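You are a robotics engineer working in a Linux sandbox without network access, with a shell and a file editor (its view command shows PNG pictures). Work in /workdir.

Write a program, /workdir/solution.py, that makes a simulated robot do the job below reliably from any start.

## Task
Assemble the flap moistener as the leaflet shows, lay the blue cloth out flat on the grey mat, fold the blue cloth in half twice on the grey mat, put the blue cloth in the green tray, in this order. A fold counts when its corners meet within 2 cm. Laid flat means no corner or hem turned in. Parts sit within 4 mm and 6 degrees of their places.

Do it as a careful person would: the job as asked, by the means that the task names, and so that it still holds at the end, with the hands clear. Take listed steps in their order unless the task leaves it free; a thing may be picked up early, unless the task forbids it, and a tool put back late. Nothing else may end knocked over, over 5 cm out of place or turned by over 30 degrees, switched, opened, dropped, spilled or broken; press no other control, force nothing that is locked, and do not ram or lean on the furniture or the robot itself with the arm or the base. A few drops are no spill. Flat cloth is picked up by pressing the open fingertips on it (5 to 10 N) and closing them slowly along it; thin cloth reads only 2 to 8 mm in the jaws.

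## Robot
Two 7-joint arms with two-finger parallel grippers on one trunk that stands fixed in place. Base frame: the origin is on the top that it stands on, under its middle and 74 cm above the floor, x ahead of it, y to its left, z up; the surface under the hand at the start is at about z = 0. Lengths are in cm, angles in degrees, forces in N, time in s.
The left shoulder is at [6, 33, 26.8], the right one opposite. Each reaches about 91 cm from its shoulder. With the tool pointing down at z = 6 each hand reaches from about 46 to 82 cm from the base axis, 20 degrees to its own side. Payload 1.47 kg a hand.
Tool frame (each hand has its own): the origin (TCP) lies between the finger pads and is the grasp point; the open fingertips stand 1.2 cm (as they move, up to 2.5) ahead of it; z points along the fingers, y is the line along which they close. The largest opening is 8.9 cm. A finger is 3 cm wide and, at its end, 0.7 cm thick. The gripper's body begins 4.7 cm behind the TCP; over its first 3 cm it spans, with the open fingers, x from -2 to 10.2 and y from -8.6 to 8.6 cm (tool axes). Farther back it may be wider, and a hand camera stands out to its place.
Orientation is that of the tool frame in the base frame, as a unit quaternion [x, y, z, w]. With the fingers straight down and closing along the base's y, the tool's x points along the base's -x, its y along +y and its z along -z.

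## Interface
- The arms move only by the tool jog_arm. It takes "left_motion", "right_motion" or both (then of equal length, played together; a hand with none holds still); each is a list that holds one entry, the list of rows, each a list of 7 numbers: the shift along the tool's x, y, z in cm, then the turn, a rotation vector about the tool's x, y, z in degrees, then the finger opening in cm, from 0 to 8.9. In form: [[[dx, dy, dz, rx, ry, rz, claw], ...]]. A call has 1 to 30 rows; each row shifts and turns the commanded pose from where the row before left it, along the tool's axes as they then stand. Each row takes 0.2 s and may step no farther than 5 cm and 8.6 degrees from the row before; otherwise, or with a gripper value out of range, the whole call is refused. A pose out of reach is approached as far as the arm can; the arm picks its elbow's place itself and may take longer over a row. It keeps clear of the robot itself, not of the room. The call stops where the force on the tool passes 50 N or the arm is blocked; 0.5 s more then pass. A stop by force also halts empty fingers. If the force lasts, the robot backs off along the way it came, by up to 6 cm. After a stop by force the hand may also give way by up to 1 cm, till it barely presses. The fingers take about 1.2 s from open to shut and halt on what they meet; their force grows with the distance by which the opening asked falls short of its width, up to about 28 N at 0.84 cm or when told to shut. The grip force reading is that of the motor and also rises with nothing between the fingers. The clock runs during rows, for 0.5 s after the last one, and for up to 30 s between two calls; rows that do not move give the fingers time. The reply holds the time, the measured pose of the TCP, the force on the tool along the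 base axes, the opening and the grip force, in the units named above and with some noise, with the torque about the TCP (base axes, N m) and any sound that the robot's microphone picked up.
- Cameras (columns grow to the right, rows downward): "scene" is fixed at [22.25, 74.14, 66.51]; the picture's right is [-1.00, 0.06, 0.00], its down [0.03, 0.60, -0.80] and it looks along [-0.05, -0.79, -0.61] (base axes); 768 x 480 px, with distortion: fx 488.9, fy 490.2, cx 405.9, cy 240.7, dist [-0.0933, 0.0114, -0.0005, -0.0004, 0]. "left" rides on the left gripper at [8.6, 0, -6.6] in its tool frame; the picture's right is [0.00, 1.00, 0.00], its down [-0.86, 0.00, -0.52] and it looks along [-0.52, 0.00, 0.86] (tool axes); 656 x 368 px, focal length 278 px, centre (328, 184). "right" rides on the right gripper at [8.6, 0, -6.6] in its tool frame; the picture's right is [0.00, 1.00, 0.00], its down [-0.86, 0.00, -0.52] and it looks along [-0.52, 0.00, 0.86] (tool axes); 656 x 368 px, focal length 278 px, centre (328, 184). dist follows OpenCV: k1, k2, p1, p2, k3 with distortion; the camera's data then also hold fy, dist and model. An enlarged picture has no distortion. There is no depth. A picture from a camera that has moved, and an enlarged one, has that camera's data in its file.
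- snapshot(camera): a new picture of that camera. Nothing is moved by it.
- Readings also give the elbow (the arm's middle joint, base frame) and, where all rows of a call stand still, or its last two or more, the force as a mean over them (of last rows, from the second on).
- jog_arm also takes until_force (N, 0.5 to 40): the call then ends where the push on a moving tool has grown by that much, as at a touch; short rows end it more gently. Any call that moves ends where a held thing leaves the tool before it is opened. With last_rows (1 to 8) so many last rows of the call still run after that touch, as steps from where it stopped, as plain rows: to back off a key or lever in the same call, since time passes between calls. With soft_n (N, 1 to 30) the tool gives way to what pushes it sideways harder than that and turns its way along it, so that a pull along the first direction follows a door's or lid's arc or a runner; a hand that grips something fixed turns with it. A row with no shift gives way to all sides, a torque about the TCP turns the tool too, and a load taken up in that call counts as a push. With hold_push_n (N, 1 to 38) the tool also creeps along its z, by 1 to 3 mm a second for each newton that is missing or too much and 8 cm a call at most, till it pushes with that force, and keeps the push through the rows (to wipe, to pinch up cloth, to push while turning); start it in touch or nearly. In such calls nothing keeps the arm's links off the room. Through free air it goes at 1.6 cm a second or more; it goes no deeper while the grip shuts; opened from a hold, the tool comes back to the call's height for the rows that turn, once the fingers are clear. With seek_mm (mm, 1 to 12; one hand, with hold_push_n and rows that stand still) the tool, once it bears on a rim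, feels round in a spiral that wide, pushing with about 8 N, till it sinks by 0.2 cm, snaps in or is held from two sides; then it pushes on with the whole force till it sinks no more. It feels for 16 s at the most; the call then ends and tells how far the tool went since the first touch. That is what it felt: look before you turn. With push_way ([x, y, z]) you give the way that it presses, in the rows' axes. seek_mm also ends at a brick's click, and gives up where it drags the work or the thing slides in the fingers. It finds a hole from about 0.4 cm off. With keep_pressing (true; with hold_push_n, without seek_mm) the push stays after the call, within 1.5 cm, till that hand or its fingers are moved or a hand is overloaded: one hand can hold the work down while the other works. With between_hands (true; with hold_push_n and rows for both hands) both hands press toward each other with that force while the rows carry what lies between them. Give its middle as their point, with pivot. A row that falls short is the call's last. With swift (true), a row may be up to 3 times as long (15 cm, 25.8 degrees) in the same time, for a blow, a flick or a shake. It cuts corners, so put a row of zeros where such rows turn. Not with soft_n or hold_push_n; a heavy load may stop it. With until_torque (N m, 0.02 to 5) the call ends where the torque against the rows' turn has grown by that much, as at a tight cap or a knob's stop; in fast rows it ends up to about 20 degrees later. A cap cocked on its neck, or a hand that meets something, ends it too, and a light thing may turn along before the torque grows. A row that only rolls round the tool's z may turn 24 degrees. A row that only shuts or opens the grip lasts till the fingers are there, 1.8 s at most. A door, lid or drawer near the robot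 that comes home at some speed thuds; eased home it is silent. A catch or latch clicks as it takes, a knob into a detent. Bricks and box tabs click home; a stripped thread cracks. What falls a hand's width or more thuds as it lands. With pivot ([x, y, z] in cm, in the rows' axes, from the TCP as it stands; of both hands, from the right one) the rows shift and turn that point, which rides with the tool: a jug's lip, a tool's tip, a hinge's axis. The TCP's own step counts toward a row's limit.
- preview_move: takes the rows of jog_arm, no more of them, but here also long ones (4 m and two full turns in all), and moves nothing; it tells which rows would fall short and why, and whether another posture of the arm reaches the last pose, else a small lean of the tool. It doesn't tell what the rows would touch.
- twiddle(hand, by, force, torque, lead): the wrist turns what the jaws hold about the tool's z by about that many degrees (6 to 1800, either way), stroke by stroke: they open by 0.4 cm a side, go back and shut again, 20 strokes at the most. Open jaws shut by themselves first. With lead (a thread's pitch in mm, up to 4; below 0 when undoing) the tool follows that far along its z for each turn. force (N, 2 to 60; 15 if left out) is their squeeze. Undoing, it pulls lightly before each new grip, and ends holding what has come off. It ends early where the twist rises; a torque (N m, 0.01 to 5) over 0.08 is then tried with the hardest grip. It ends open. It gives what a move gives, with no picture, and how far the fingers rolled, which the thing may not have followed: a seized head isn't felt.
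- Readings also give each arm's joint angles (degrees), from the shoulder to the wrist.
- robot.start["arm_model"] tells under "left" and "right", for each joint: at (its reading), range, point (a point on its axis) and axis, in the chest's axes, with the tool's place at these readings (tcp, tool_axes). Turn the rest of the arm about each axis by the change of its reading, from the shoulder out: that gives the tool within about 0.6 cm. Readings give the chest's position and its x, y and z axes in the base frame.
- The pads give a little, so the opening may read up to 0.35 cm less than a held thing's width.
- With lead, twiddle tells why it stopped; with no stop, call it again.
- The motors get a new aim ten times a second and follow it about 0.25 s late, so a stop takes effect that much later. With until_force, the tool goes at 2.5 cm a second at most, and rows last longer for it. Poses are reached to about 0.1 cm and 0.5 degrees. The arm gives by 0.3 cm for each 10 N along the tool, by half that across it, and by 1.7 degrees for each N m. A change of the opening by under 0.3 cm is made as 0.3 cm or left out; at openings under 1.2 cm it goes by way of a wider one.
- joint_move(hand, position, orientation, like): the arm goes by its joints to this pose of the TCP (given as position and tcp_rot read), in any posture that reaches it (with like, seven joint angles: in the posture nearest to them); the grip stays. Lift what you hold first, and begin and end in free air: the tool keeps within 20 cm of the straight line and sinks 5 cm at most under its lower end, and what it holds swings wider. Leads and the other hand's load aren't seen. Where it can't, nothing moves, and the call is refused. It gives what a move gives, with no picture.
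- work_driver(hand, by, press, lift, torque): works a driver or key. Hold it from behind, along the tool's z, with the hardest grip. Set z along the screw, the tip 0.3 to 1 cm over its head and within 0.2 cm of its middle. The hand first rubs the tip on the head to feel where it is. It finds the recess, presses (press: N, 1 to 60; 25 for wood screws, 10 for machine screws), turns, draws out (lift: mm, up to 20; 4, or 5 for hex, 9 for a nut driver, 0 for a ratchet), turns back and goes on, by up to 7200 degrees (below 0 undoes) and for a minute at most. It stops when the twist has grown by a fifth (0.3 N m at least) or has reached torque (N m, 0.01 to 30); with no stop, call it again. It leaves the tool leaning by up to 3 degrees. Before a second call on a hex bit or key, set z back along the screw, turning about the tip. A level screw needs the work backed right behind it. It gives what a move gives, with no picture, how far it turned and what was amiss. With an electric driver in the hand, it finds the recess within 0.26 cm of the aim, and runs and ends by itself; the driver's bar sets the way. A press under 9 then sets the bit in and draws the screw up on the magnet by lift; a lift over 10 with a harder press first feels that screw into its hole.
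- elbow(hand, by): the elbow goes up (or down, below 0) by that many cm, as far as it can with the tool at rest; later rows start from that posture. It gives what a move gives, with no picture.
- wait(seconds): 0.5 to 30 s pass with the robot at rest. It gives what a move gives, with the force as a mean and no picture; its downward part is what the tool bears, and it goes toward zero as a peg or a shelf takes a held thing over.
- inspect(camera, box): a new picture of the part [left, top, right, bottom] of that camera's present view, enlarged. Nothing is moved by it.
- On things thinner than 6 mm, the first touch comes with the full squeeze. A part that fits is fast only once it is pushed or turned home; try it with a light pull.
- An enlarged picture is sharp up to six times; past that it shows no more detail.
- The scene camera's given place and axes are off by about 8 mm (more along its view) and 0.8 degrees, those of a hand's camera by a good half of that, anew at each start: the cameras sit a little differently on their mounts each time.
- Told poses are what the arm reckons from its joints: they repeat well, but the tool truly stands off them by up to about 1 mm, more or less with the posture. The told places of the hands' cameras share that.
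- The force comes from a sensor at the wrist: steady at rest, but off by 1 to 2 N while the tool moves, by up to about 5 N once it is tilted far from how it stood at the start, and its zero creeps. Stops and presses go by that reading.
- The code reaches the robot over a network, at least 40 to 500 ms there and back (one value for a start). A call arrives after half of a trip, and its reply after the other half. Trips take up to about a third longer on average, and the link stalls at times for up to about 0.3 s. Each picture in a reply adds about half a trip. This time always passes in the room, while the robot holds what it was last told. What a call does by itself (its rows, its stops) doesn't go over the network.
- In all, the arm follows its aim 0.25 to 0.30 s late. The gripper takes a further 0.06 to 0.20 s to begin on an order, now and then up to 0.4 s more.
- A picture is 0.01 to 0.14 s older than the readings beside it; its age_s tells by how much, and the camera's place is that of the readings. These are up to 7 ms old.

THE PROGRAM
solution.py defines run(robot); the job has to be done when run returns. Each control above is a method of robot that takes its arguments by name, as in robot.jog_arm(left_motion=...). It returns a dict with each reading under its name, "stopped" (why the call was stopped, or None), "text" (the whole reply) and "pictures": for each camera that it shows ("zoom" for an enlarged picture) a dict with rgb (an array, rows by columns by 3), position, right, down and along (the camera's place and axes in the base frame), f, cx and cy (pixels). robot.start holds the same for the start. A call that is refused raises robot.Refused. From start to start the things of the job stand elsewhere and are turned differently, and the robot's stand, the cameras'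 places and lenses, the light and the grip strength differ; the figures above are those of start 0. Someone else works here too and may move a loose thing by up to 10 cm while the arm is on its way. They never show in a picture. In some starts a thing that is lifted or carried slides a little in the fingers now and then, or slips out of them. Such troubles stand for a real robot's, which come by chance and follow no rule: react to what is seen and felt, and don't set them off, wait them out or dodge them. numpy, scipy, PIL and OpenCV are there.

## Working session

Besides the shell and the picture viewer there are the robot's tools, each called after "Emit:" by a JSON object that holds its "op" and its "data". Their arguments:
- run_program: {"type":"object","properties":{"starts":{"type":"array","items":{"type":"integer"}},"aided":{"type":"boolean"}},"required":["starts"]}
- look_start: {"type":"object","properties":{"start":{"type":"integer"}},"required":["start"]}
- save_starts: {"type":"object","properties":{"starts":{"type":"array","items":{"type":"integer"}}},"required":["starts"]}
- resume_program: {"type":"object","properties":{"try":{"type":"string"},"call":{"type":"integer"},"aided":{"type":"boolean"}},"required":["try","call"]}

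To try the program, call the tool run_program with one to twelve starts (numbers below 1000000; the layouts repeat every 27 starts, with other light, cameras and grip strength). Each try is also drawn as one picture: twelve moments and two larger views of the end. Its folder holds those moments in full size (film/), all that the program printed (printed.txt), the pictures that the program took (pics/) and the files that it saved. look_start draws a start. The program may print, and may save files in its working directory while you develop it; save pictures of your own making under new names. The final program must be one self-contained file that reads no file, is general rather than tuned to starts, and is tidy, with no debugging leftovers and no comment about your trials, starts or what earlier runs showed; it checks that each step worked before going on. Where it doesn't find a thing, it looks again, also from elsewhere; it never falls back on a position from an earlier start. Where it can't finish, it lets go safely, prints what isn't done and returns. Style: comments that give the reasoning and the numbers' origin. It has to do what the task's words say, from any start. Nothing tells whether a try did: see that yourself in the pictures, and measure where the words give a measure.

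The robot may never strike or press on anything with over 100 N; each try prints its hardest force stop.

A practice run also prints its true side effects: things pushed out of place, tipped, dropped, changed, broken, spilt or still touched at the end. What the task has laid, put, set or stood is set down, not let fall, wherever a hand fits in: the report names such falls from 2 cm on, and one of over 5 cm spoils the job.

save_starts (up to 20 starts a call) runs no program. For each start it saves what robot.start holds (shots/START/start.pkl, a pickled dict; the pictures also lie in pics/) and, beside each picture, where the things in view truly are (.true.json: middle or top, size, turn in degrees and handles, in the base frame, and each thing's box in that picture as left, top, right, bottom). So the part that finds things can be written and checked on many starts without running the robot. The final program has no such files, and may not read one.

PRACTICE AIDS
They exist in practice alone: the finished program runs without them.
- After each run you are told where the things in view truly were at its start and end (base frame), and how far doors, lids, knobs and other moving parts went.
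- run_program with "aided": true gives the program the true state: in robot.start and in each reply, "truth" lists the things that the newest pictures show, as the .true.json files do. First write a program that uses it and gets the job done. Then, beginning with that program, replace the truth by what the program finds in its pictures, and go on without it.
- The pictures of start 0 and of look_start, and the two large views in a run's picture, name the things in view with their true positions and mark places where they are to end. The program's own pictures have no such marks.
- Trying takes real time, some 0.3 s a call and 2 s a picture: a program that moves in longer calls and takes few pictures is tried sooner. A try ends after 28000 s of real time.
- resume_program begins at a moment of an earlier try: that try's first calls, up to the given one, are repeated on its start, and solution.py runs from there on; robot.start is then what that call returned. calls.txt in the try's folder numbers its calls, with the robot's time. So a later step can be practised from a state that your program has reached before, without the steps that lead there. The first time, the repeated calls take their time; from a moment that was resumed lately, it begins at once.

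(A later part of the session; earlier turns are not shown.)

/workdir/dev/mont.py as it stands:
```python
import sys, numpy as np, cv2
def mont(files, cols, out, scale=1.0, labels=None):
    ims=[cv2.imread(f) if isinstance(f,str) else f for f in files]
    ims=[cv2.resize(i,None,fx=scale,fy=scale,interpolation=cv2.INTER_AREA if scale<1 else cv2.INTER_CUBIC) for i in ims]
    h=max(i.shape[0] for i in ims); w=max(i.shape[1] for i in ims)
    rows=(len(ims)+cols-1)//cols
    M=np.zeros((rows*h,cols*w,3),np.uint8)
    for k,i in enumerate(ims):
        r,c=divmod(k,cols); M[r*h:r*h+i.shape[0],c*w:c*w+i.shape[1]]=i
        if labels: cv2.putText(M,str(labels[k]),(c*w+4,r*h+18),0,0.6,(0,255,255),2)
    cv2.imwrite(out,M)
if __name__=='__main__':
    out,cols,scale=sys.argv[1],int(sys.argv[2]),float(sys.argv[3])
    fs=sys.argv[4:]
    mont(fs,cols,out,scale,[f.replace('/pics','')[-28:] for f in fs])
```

View /workdir/view/a.png

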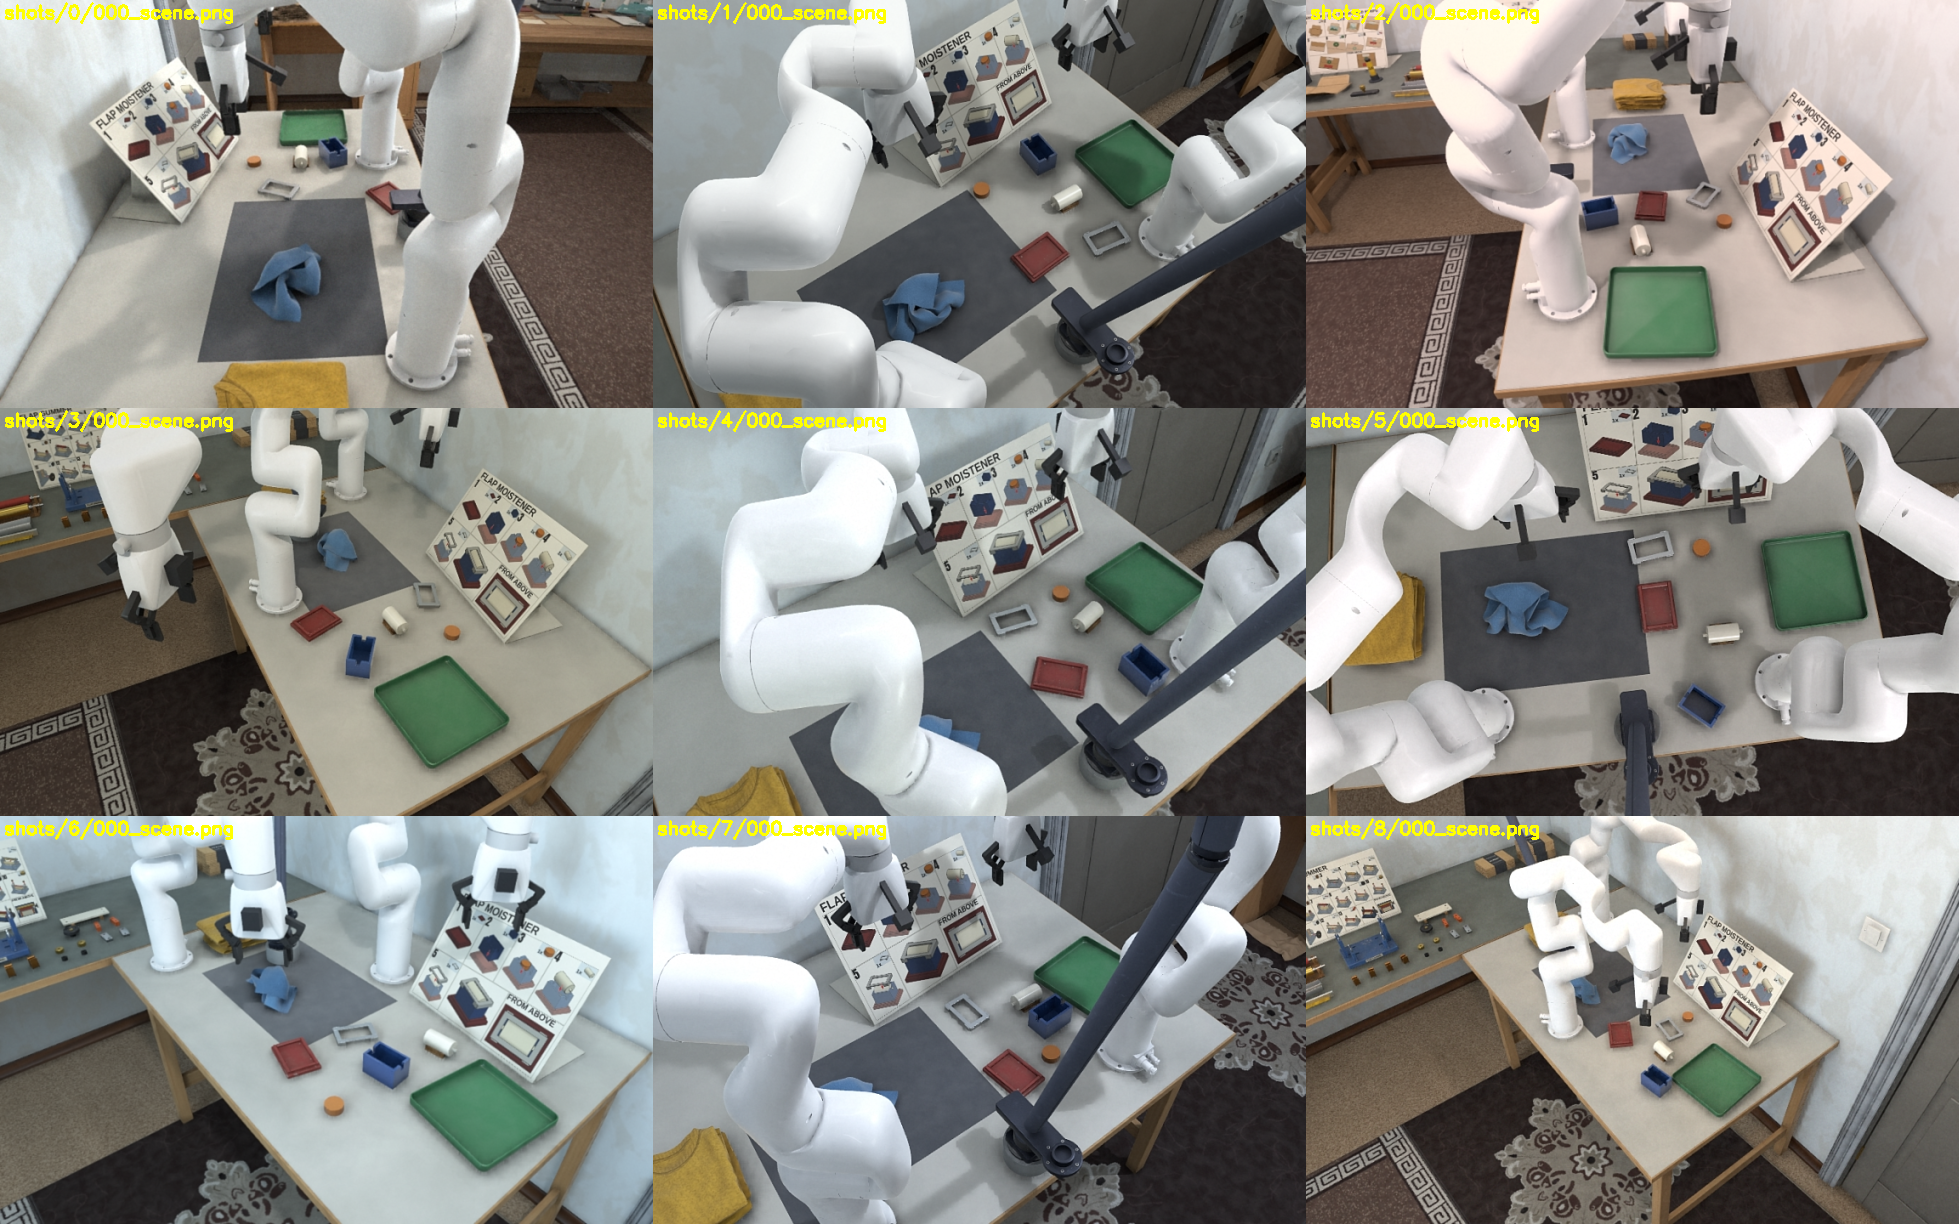

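View /workdir/view/b.png

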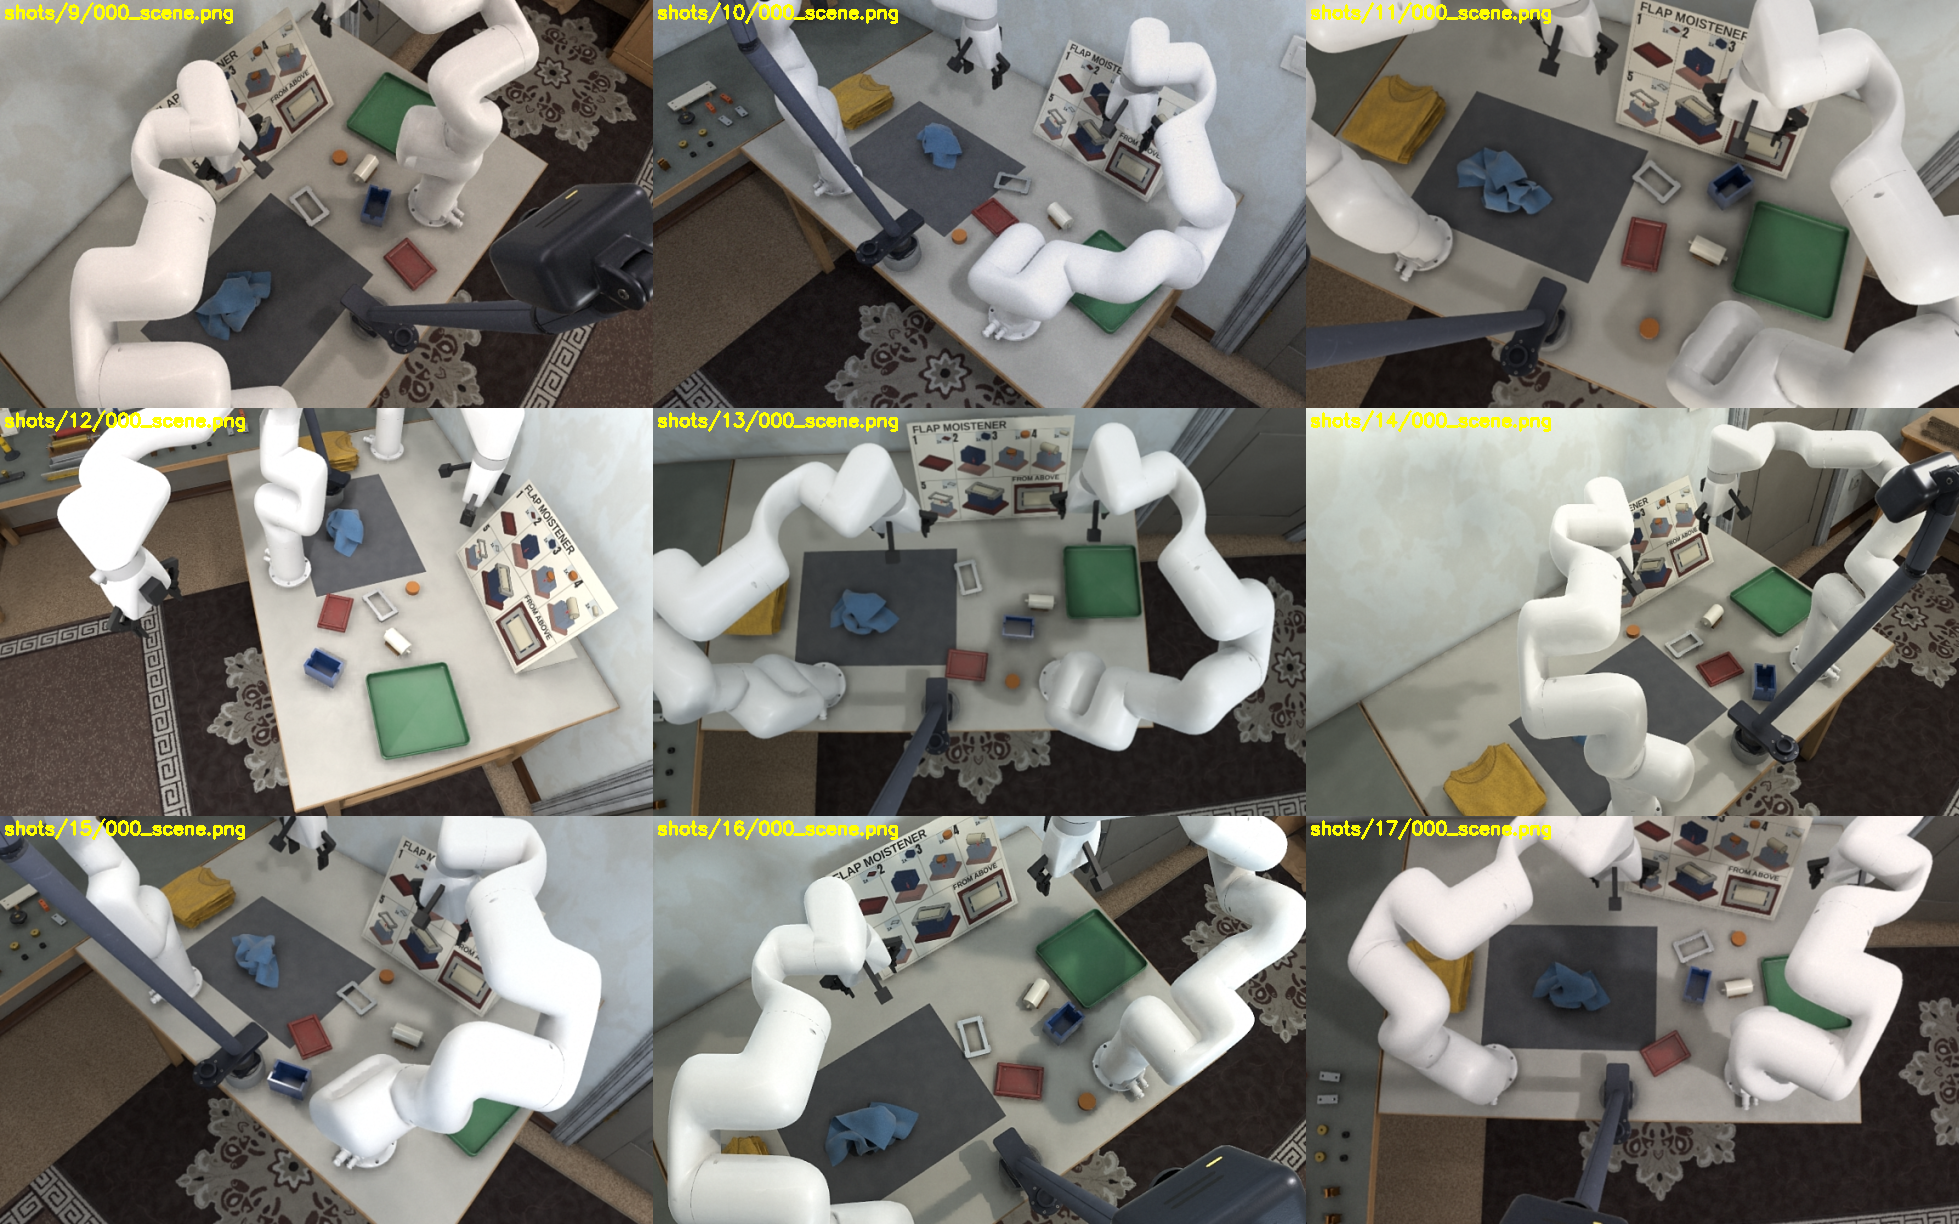

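View /workdir/view/c.png

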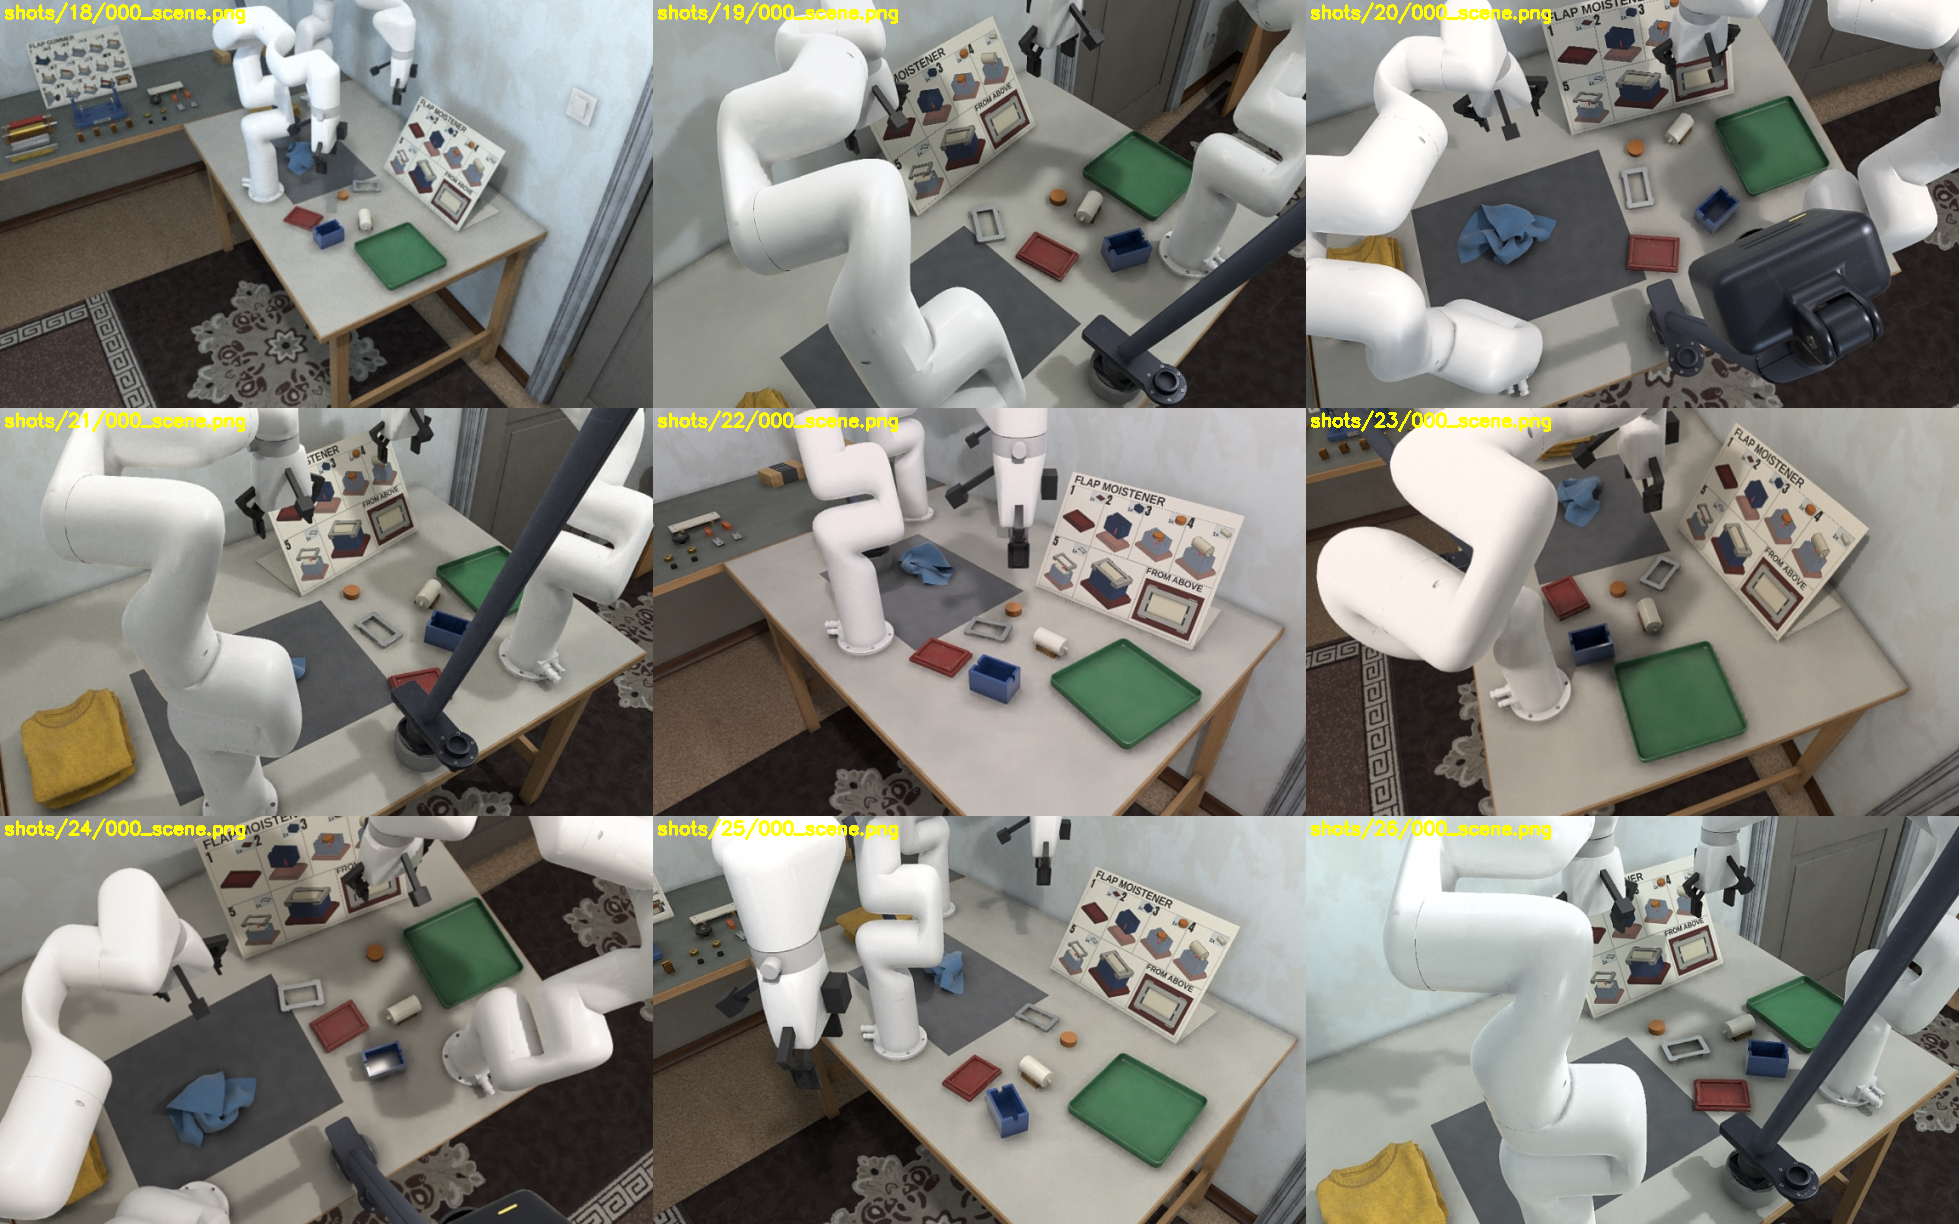

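```bash
cd /workdir; cat > dev/lib0.py <<'E'
import numpy as np, cv2, json, pickle
from scipy.spatial.transform import Rotation as Rot

def down(yaw=0.0, pitch=0.0, roll=0.0):
    """tool down; yaw 0: closing along base y, camera on the -x side; pitch>0 leans so that camera looks more straight down"""
    R0=np.array([[-1,0,0],[0,1,0],[0,0,-1.]])
    return Rot.from_euler('z',yaw,degrees=True).as_matrix()@R0@Rot.from_euler('y',pitch,degrees=True).as_matrix()@Rot.from_euler('x',roll,degrees=True).as_matrix()

class Bot:
    def __init__(s, robot):
        s.r=robot; s.last=robot.start; s.claw={h:robot.start[h+'_opening'] for h in('left','right')}
    def pose(s,h):
        return np.array(s.last[h+'_position']), Rot.from_quat(s.last[h+'_tcp_rot']).as_matrix()
    def rows(s,p0,R0,p1,R1,claw,step=4.0,ang=8.0,n=None):
        rv=Rot.from_matrix(R0.T@R1).as_rotvec(degrees=True)
        n=n or int(max(1,np.ceil(np.linalg.norm(p1-p0)/step),np.ceil(np.linalg.norm(rv)/ang)))
        out=[];R=R0.copy();dR=Rot.from_rotvec(rv/n,degrees=True).as_matrix()
        for i in range(n):
            out.append([*map(float,R.T@(p1-p0)/n),*map(float,rv/n),float(min(8.9,claw))]);R=R@dR
        return out
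    def jog(s,h,rows,**k):
        for i in range(0,len(rows),30):
            s.last=s.r.jog_arm(**{h+'_motion':[rows[i:i+30]]},**k)
            if s.last['stopped']: print('stopped',s.last['stopped']);break
        return s.last
    def go(s,h,p,R=None,claw=None,step=4.0,ang=8.0,**k):
        p0,R0=s.pose(h)
        if claw is not None: s.claw[h]=claw
        R=R0 if R is None else R
        r=s.jog(h,s.rows(p0,R0,np.array(p,float),R,s.claw[h],step,ang),**k)
        return r
    def cam_pose(s,target,dist,R):
        c=np.array([8.6,0,-6.6]); a=np.array([-0.52,0,0.856]); a/=np.linalg.norm(a)
        return np.array(target)-R@a*dist-R@c
def truth(d):
    t={}
    for x in d.get('truth',[]): t.setdefault(x['name'],{}).update(x)
    return t
E
cat dev/lib0.py > solution.py; cat >> solution.py <<'E'
def run(robot):
    b=Bot(robot)
    print(robot.start.keys()); print(type(robot.start['truth'])); print(robot.start['truth'])
    r=robot.inspect(camera='scene',box=[295,0,505,140])
    print(r['text']); print({k:v for k,v in r['pictures']['zoom'].items() if k!='rgb'}, r['pictures']['zoom']['rgb'].shape)
    b.go('left',[38,30,30])
    print(b.last['text'], b.last.keys(), b.last['pictures'].keys())
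    T=truth(robot.start)
    for name in ['steel collar','white roller','blue well','moistener foot','felt wick']:
        c=np.array(T[name]['centre'])
        for pitch in (31,0):
            R=down(0,pitch)
            p=b.cam_pose(c,22,R)
            b.go('right',p,R)
            print(name,p,b.last['right_position'],b.last['time_s'],b.last['right_joint angles'])
            r=robot.inspect(camera='right',box=[328-160,184-90,328+160,184+90])
    print(r['text']); print({k:v for k,v in r['pictures']['zoom'].items() if k!='rgb'}, r['pictures']['zoom']['rgb'].shape)
E
```

```text
(no output)
```

Emit:
{"op": "run_program", "data": {"starts": [13], "aided": true}}

```text
start 13: the program ran to its end; ended at 26 s after 22 calls; force stops 0; side effects: none; picture: runs/003_start13/film.png
truly, at the start (base frame, cm): moistener foot middle [11.2, -6.9, 0.8], turned -97.0 degrees; blue well middle [21.1, -21.2, 2.6], turned -96.0 degrees; felt wick middle [6.6, -19.4, 0.9], turned 94.0 degrees; white roller middle [28.4, -27.7, 2.2], turned -5.0 degrees; steel collar middle [36.2, -7.3, 0.6], turned 14.0 degrees; blue cloth middle [25.8, 22.7, 2.3], its own corners [[21.4, 24.4, 0.4], [24.5, 12.3, 0.2], [22.0, 21.9, 4.5], [22.3, 32.1, 0.1]], 22% lying open; grey mat top [28.3, 19.0, 0.0], turned -90.0 degrees; green tray top [34.4, -45.7, 0.4], turned -90.0 degrees; green tray middle [34.4, -45.7, 1.1], turned -90.0 degrees; roller chock middle [28.6, -27.7, 0.6], turned -96.0 degrees; moistener leaflet middle [63.9, -14.8, 13.3], turned -88.0 degrees
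truly, at the end (base frame, cm): moistener foot middle [11.2, -6.9, 0.8], turned -97.0 degrees; blue well middle [21.1, -21.2, 2.6], turned -96.0 degrees; felt wick middle [6.6, -19.4, 0.9], turned 94.0 degrees; white roller middle [28.4, -27.7, 2.2], turned -5.0 degrees; steel collar middle [36.2, -7.3, 0.6], turned 14.0 degrees; blue cloth middle [25.8, 22.7, 2.3], its own corners [[21.4, 24.4, 0.4], [24.5, 12.3, 0.2], [22.0, 21.9, 4.5], [22.3, 32.1, 0.1]], 22% lying open; grey mat top [28.3, 19.0, 0.0], turned -90.0 degrees; green tray top [34.4, -45.7, 0.4], turned -90.0 degrees; roller chock middle [28.6, -27.7, 0.6], turned -96.0 degrees; yellow t-shirt middle [28.8, 54.4, 5.2], its own corners (two of the hem, then the upper outer ends) [[38.5, 57.5, 4.9], [38.2, 51.0, 5.5], [31.6, 48.8, 5.0], [31.0, 60.0, 5.0]], the middle of its top edge [38.7, 54.5, 4.7], 28% lying open; folded yellow t-shirt middle [30.6, 53.8, 3.0], turned -89.0 degrees; green tray middle [34.4, -45.7, 1.1], turned -90.0 degrees; folded yellow t-shirt middle [30.1, 54.2, 1.0], turned -91.0 degrees
, 54.2]
right_position: [43.63, -35.61, 27.42]
right_tcp_rot: [0.001, 1.0, 0.0, 0.0]
right_wrist_force: [0.0, -0.1, 0.0]
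right_wrist_torque: [0.01, 0.01, 0.0]
right_opening: 8.87
right_gripper_force: 0.1
right_joint angles: [66.5, -39.7, -54.8, 126.7, -32.0, 80.5, -155.0]
right_elbow: [3.39, -49.7, 51.31]
left joints allow a turn about the tool's z of: [80.0, -360.0]
chest position: [-0.01, -0.0, 26.79]
chest axes: [[1.0, 0.0, 0.0], [0.0, 1.0, 0.0], [0.0, 0.0, 1.0]] dict_keys(['stopped', 'text', 'time_s', 'left_position', 'left_tcp_rot', 'left_wrist_force', 'left_wrist_torque', 'left_opening', 'left_gripper_force', 'left_joint angles', 'left_elbow', 'right_position', 'right_tcp_rot', 'right_wrist_force', 'right_wrist_torque', 'right_opening', 'right_gripper_force', 'right_joint angles', 'right_elbow', "left joints allow a turn about the tool's z of", 'chest position', 'chest axes', 'truth', 'pictures']) dict_keys([])
steel collar [40.06575766 -7.3        12.51310996] [40.11, -7.25, 12.47] 6.0 [156.5, -36.9, -117.9, 108.0, -12.7, 79.4, -134.2]
steel collar [33.37789584 -7.3        12.80254069] [33.27, -7.34, 12.84] 8.2 [102.7, -18.5, -59.2, 144.6, -22.2, 46.9, -119.6]
white roller [ 32.26575766 -27.7         14.11310996] [32.44, -27.71, 14.09] 10.7 [91.0, -32.2, -78.4, 136.9, -19.8, 82.7, -148.7]
white roller [ 25.57789584 -27.7         14.40254069] [25.55, -27.6, 14.51] 12.8 [53.6, -67.8, -38.4, 170.2, -36.7, 75.7, -132.8]
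blue well [ 24.96575766 -21.2         14.51310996] [25.04, -21.21, 14.47] 14.9 [84.0, -34.3, -61.0, 148.1, -12.1, 78.5, -139.5]
blue well [ 18.27789584 -21.2         14.80254069] [18.27, -21.27, 14.8] 17.0 [65.3, -73.5, -22.0, 175.6, -22.0, 77.6, -116.2]
moistener foot [15.06575766 -6.9        12.71310996] [14.99, -6.85, 12.73] 19.1 [101.5, -21.4, -48.6, 151.5, 11.3, 61.2, -129.8]
moistener foot [ 8.37789584 -6.9        13.00254069] [8.37, -6.92, 13.06] 21.3 [94.6, -36.1, -10.6, 165.3, -8.2, 50.4, -88.7]
felt wick [ 10.46575766 -19.4         12.81310996] [10.44, -19.38, 12.82] 23.4 [76.6, -57.1, -42.6, 171.9, -9.1, 76.6, -120.0]
felt wick [  3.77789584 -19.4         13.10254069] [8.74, -19.4, 12.89] 25.1 [75.3, -67.6, -31.7, 176.9, -8.4, 78.3, -112.8]
2.04 times; it has an f, cx and cy of its own
{'position': array([  3.47, -19.39,  22.42]), 'right': array([-0.0035,  1.    , -0.0026]), 'down': array([0.9905, 0.0038, 0.1375]), 'along': array([ 0.1375, -0.002 , -0.9905]), 'f': 567.4, 'cx': 328.0, 'cy': 184.0, 'age_s': 0.049} (368, 656, 3)
```

```bash
cd /workdir; ls runs/003_start13 runs/003_start13/pics; cut -c1-200 runs/003_start13/printed.txt | head -12; cut -c1-200 runs/003_start13/calls.txt | head -8; cd runs/003_start13/pics; python3 /workdir/dev/mont.py /workdir/view/a.png 3 1 $(ls *zoom*.png | tail -10 | head -9)
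```

```text
runs/003_start13:
calls.txt
film
film.png
pics
printed.txt
solution.py

runs/003_start13/pics:
000_left.json
000_left.png
000_right.json
000_right.png
000_scene.json
000_scene.png
001_zoom.json
001_zoom.png
005_zoom.json
005_zoom.png
007_zoom.json
007_zoom.png
009_zoom.json
009_zoom.png
012_zoom.json
012_zoom.png
014_zoom.json
014_zoom.png
017_zoom.json
017_zoom.png
019_zoom.json
019_zoom.png
021_zoom.json
021_zoom.png
024_zoom.json
024_zoom.png
026_zoom.json
026_zoom.png
dict_keys(['stopped', 'text', 'time_s', 'left_position', 'left_tcp_rot', 'left_wrist_force', 'left_wrist_torque', 'left_opening', 'left_gripper_force', 'left_joint angles', 'left_elbow', 'right_positi
<class 'list'>
[{'name': 'moistener foot', 'centre': [11.2, -6.9, 0.8], 'size': [11.2, 8.0, 1.6], 'yaw': -97.0, 'tilt': 0, 'foot_top_z': [0.0, 1.6]}, {'name': 'blue well', 'centre': [21.1, -21.2, 2.6], 'size': [8.4,
3.29 times; it has an f, cx and cy of its own
{'position': array([  1.97, -14.59, 118.37]), 'right': array([-0.0163, -0.9999,  0.    ]), 'down': array([-0.9802,  0.0159, -0.1972]), 'along': array([ 0.1972, -0.0032, -0.9804]), 'f': 1618.0, 'cx': 4
time_s: 3.4
left_position: [38.1, 29.89, 30.04]
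left_tcp_rot: [0.0, 1.0, 0.001, -0.001]
left_wrist_force: [0.7, -0.3, 0.1]
left_wrist_torque: [0.05, 0.09, 0.0]
left_opening: 8.87
left_gripper_force: 0.0
1 0.2 s inspect
2 3.4 s jog_arm
3 6.0 s jog_arm
4 6.3 s inspect
5 8.2 s jog_arm
6 8.5 s inspect
7 10.7 s jog_arm
8 11.0 s inspect
```

View /workdir/view/a.png

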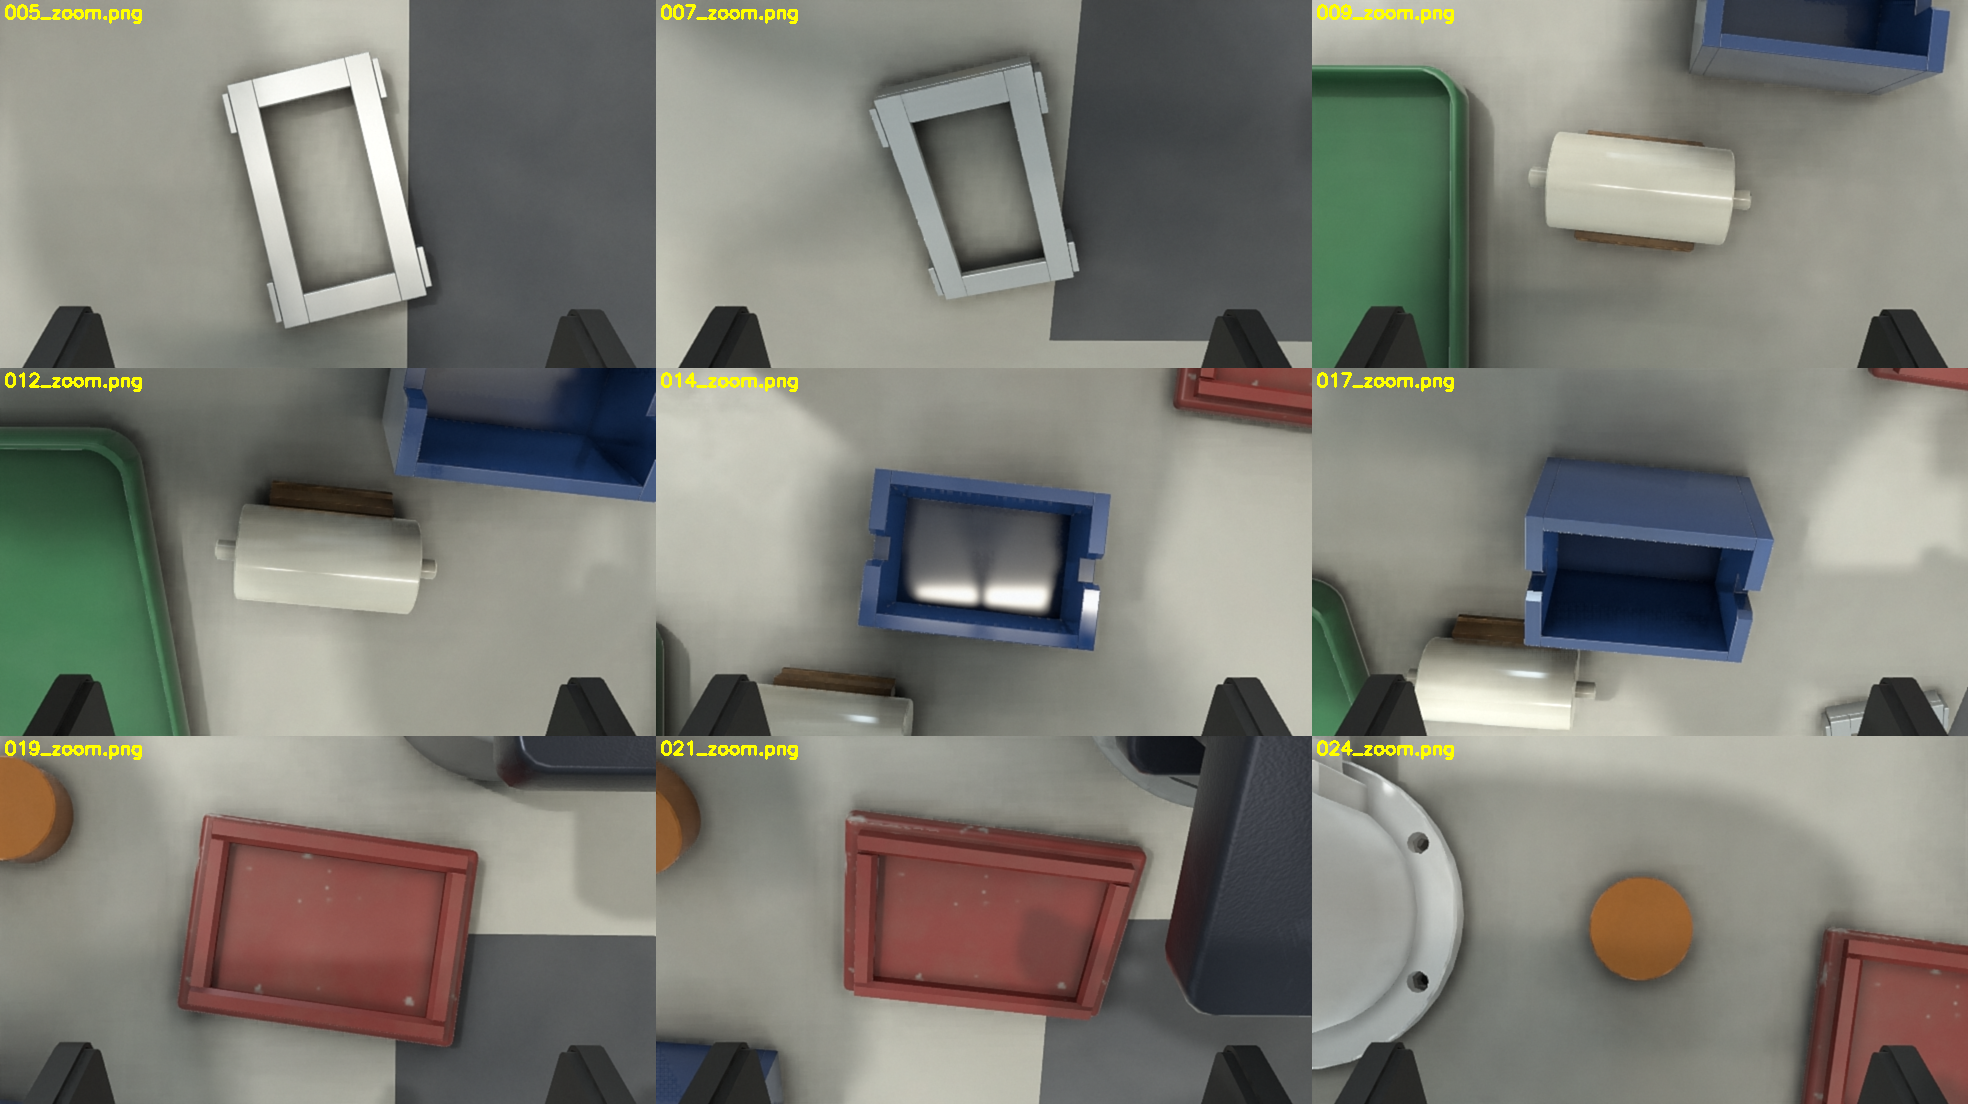

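View /workdir/runs/003_start13/pics/001_zoom.png

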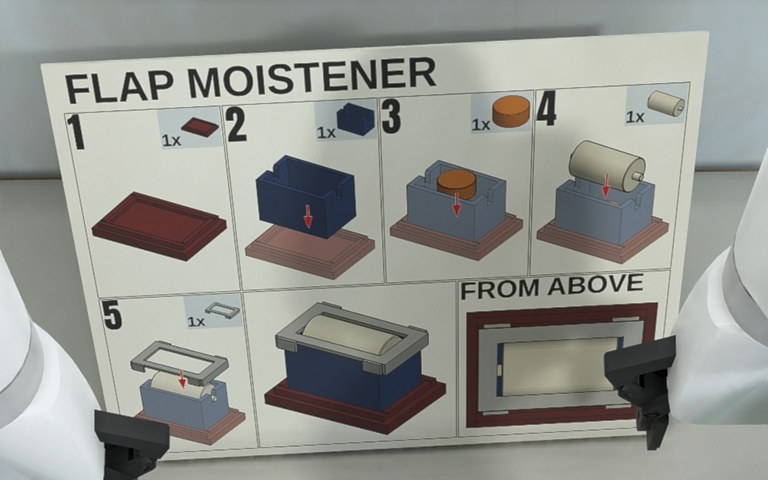

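```bash
cd /workdir
cat dev/lib0.py > solution.py; cat >> solution.py <<'E'
def tip(o): return 5.5*np.sqrt(1-((o-1.807)/11)**2)-3.004
def show(b,h,tag=''):
    l=b.last; print(tag,l['time_s'],l[h+'_position'],l[h+'_wrist_force'],l[h+'_opening'],l[h+'_gripper_force'],l['stopped'],[x for x in l['text'].split('\n') if not x.startswith(('left_','right_','chest','time_s'))])
def cl(b):
    t=truth(b.last).get('blue cloth'); print('   cloth',t)
def run(robot):
    import time
    b=Bot(robot); T=truth(robot.start); c=np.array(T['blue cloth']['centre']); oc=np.array(T['blue cloth']['own_corners'])
    R=down(-45,31); b.go('left',b.cam_pose(c,35,R),R); show(b,'left'); b.last=robot.snapshot(camera='left'); cl(b)
    b.go('left',[45,38,28],down(-100,60)); show(b,'left')
    b.go('right',[38,0,20],down(45))
    for i in range(2): b.jog('right',[[0,0,0,0,0,0,8.9]]); show(b,'right','zero')
    for o in (8.9,4,0):
        b.go('right',[38,5,tip(o)+1.0],down(45),claw=o); show(b,'right','above')
        b.jog('right',[[0,0,0.2,0,0,0,o]]*10,until_force=3); show(b,'right','touch %.2f'%tip(o))
        b.jog('right',[[0,0,0,0,0,0,o]]*2); show(b,'right','zero')
        b.jog('right',[[0,0,-2,0,0,0,o]]*2); show(b,'right','up')
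    k=oc[1]; d=c[:2]-k[:2]; d/=np.linalg.norm(d); p=k[:2]+d*2
    b.go('right',[*p,14],down(90),claw=4); 
    b.go('right',[*p,tip(4)+1.5],down(90),claw=4); show(b,'right','above'); robot.snapshot(camera='right')
    b.jog('right',[[0,0,0.2,0,0,0,4]]*12,until_force=3); show(b,'right','touch')
    b.jog('right',[[0,0,0,0,0,0,4]]*3+[[0,0,0,0,0,0,float(o)] for o in np.linspace(4,0,11)]+[[0,0,0,0,0,0,0]]*2,hold_push_n=7); show(b,'right','pinch'); b.claw['right']=0
    b.last=robot.snapshot(camera='right'); cl(b)
    b.go('right',[*p,20],step=2);show(b,'right','lift'); b.last=robot.snapshot(camera='left'); cl(b)
    b.go('right',[28,15,46],step=2);show(b,'right','lift'); b.last=robot.snapshot(camera='left'); cl(b)
    robot.snapshot(camera='right');robot.snapshot(camera='scene')
    b.last=robot.wait(seconds=2); show(b,'right')
    b.last=robot.snapshot(camera='left'); cl(b)
E
```

```text
(no output)
```

Emit:
{"op": "run_program", "data": {"starts": [13], "aided": true}}

```text
start 13: the program crashed; ended at 3 s after 2 calls; force stops 0; side effects: none; picture: runs/004_start13/film.png
truly, at the start (base frame, cm): moistener foot middle [11.2, -6.9, 0.8], turned -97.0 degrees; blue well middle [21.1, -21.2, 2.6], turned -96.0 degrees; felt wick middle [6.6, -19.4, 0.9], turned 94.0 degrees; white roller middle [28.4, -27.7, 2.2], turned -5.0 degrees; steel collar middle [36.2, -7.3, 0.6], turned 14.0 degrees; blue cloth middle [25.8, 22.7, 2.3], its own corners [[21.4, 24.4, 0.4], [24.5, 12.3, 0.2], [22.0, 21.9, 4.5], [22.3, 32.1, 0.1]], 22% lying open; grey mat top [28.3, 19.0, 0.0], turned -90.0 degrees; green tray top [34.4, -45.7, 0.4], turned -90.0 degrees; green tray middle [34.4, -45.7, 1.1], turned -90.0 degrees; roller chock middle [28.6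, -27.7, 0.6], turned -96.0 degrees; moistener leaflet middle [63.9, -14.8, 13.3], turned -88.0 degrees
truly, at the end (base frame, cm): moistener foot middle [11.2, -6.9, 0.8], turned -97.0 degrees; blue well middle [21.1, -21.2, 2.6], turned -96.0 degrees; felt wick middle [6.6, -19.4, 0.9], turned 94.0 degrees; white roller middle [28.4, -27.7, 2.2], turned -5.0 degrees; steel collar middle [36.2, -7.3, 0.6], turned 14.0 degrees; blue cloth middle [25.8, 22.7, 2.3], its own corners [[21.4, 24.4, 0.4], [24.5, 12.3, 0.2], [22.0, 21.9, 4.5], [22.3, 32.1, 0.1]], 22% lying open; grey mat top [28.3, 19.0, 0.0], turned -90.0 degrees; green tray top [34.4, -45.7, 0.4], turned -90.0 degrees; green tray middle [34.4, -45.7, 1.1], turned -90.0 degrees; roller chock middle [28.6, -27.7, 0.6], turned -96.0 degrees; moistener leaflet middle [63.9, -14.8, 13.3], turned -88.0 degrees; yellow t-shirt middle [28.8, 54.4, 5.2], its own corners (two of the hem, then the upper outer ends) [[38.5, 57.5, 4.9], [38.2, 51.0, 5.5], [31.6, 48.8, 5.0], [31.0, 60.0, 5.0]], the middle of its top edge [38.7, 54.5, 4.7], 28% lying open; folded yellow t-shirt middle [30.6, 53.8, 3.0], turned -89.0 degrees; folded yellow t-shirt middle [30.1, 54.2, 1.0], turned -91.0 degrees
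 2.1 [28.47, 20.03, 27.27] [0.9, 0.1, -0.1] 8.87 0.0 None ["left joints allow a turn about the tool's z of: [90.0, -360.0]"]
   cloth {'name': 'blue cloth', 'centre': [25.8, 22.7, 2.3], 'corners': [[24.5, 12.3, 0.2], [33.3, 27.6, 0.9], [22.3, 32.1, 0.1], [21.5, 15.2, 0.5]], 'top_z': 6.5, 'own_corners': [[21.4, 24.4, 0.4], [24.5, 12.3, 0.2], [22.0, 21.9, 4.5], [22.3, 32.1, 0.1]], 'lies_open': 0.22}
Traceback (most recent call last):
  File "solution.py", line 48, in run
    b.go('left',[45,38,28],down(-100,60)); show(b,'left')
    ~~~~^^^^^^^^^^^^^^^^^^^^^^^^^^^^^^^^^
  File "solution.py", line 27, in go
    p0,R0=s.pose(h)
          ~~~~~~^^^
  File "solution.py", line 13, in pose
    return np.array(s.last[h+'_position']), Rot.from_quat(s.last[h+'_tcp_rot']).as_matrix()
                    ~~~~~~^^^^^^^^^^^^^^^
KeyError: 'left_position'
```

```bash
cd /workdir; d=$(ls -d runs/* | tail -1); cut -c1-420 $d/printed.txt; cd $d/pics; python3 /workdir/dev/mont.py /workdir/view/a.png 3 0.9 $(ls *.png | grep -v ^000)
```

```text
 2.1 [28.47, 20.03, 27.27] [0.9, 0.1, -0.1] 8.87 0.0 None ["left joints allow a turn about the tool's z of: [90.0, -360.0]"]
   cloth {'name': 'blue cloth', 'centre': [25.8, 22.7, 2.3], 'corners': [[24.5, 12.3, 0.2], [33.3, 27.6, 0.9], [22.3, 32.1, 0.1], [21.5, 15.2, 0.5]], 'top_z': 6.5, 'own_corners': [[21.4, 24.4, 0.4], [24.5, 12.3, 0.2], [22.0, 21.9, 4.5], [22.3, 32.1, 0.1]], 'lies_open': 0.22}
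Traceback (most recent call last):
  File "solution.py", line 48, in run
    b.go('left',[45,38,28],down(-100,60)); show(b,'left')
    ~~~~^^^^^^^^^^^^^^^^^^^^^^^^^^^^^^^^^
  File "solution.py", line 27, in go
    p0,R0=s.pose(h)
          ~~~~~~^^^
  File "solution.py", line 13, in pose
    return np.array(s.last[h+'_position']), Rot.from_quat(s.last[h+'_tcp_rot']).as_matrix()
                    ~~~~~~^^^^^^^^^^^^^^^
KeyError: 'left_position'
```

View /workdir/view/a.png

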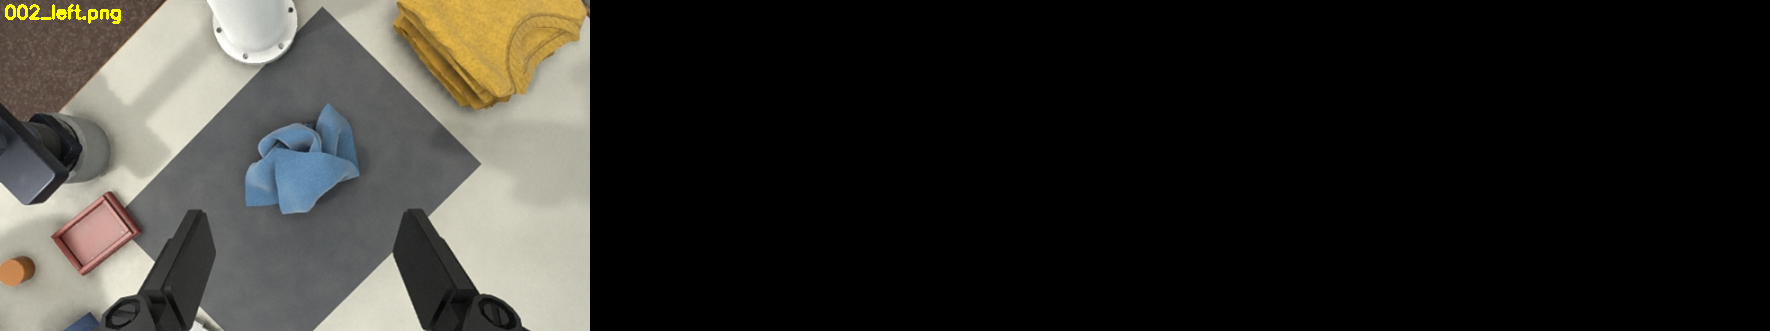

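```bash
cd /workdir; python3 - <<'E'
s=open('solution.py').read()
s=s.replace("b.last=robot.snapshot","b.pic=robot.snapshot").replace("truth(b.last).get('blue cloth'); print('   cloth',t)","truth(b.pic).get('blue cloth',{}); print('   cloth',t.get('own_corners'),t.get('lies_open'))")
s=s.replace("def run(robot):","_log=open('log.txt','w')\nimport builtins\ndef print(*a): builtins.print(*a,file=_log,flush=True)\ndef run(robot):")
open('solution.py','w').write(s)
E
```

```text
(no output)
```

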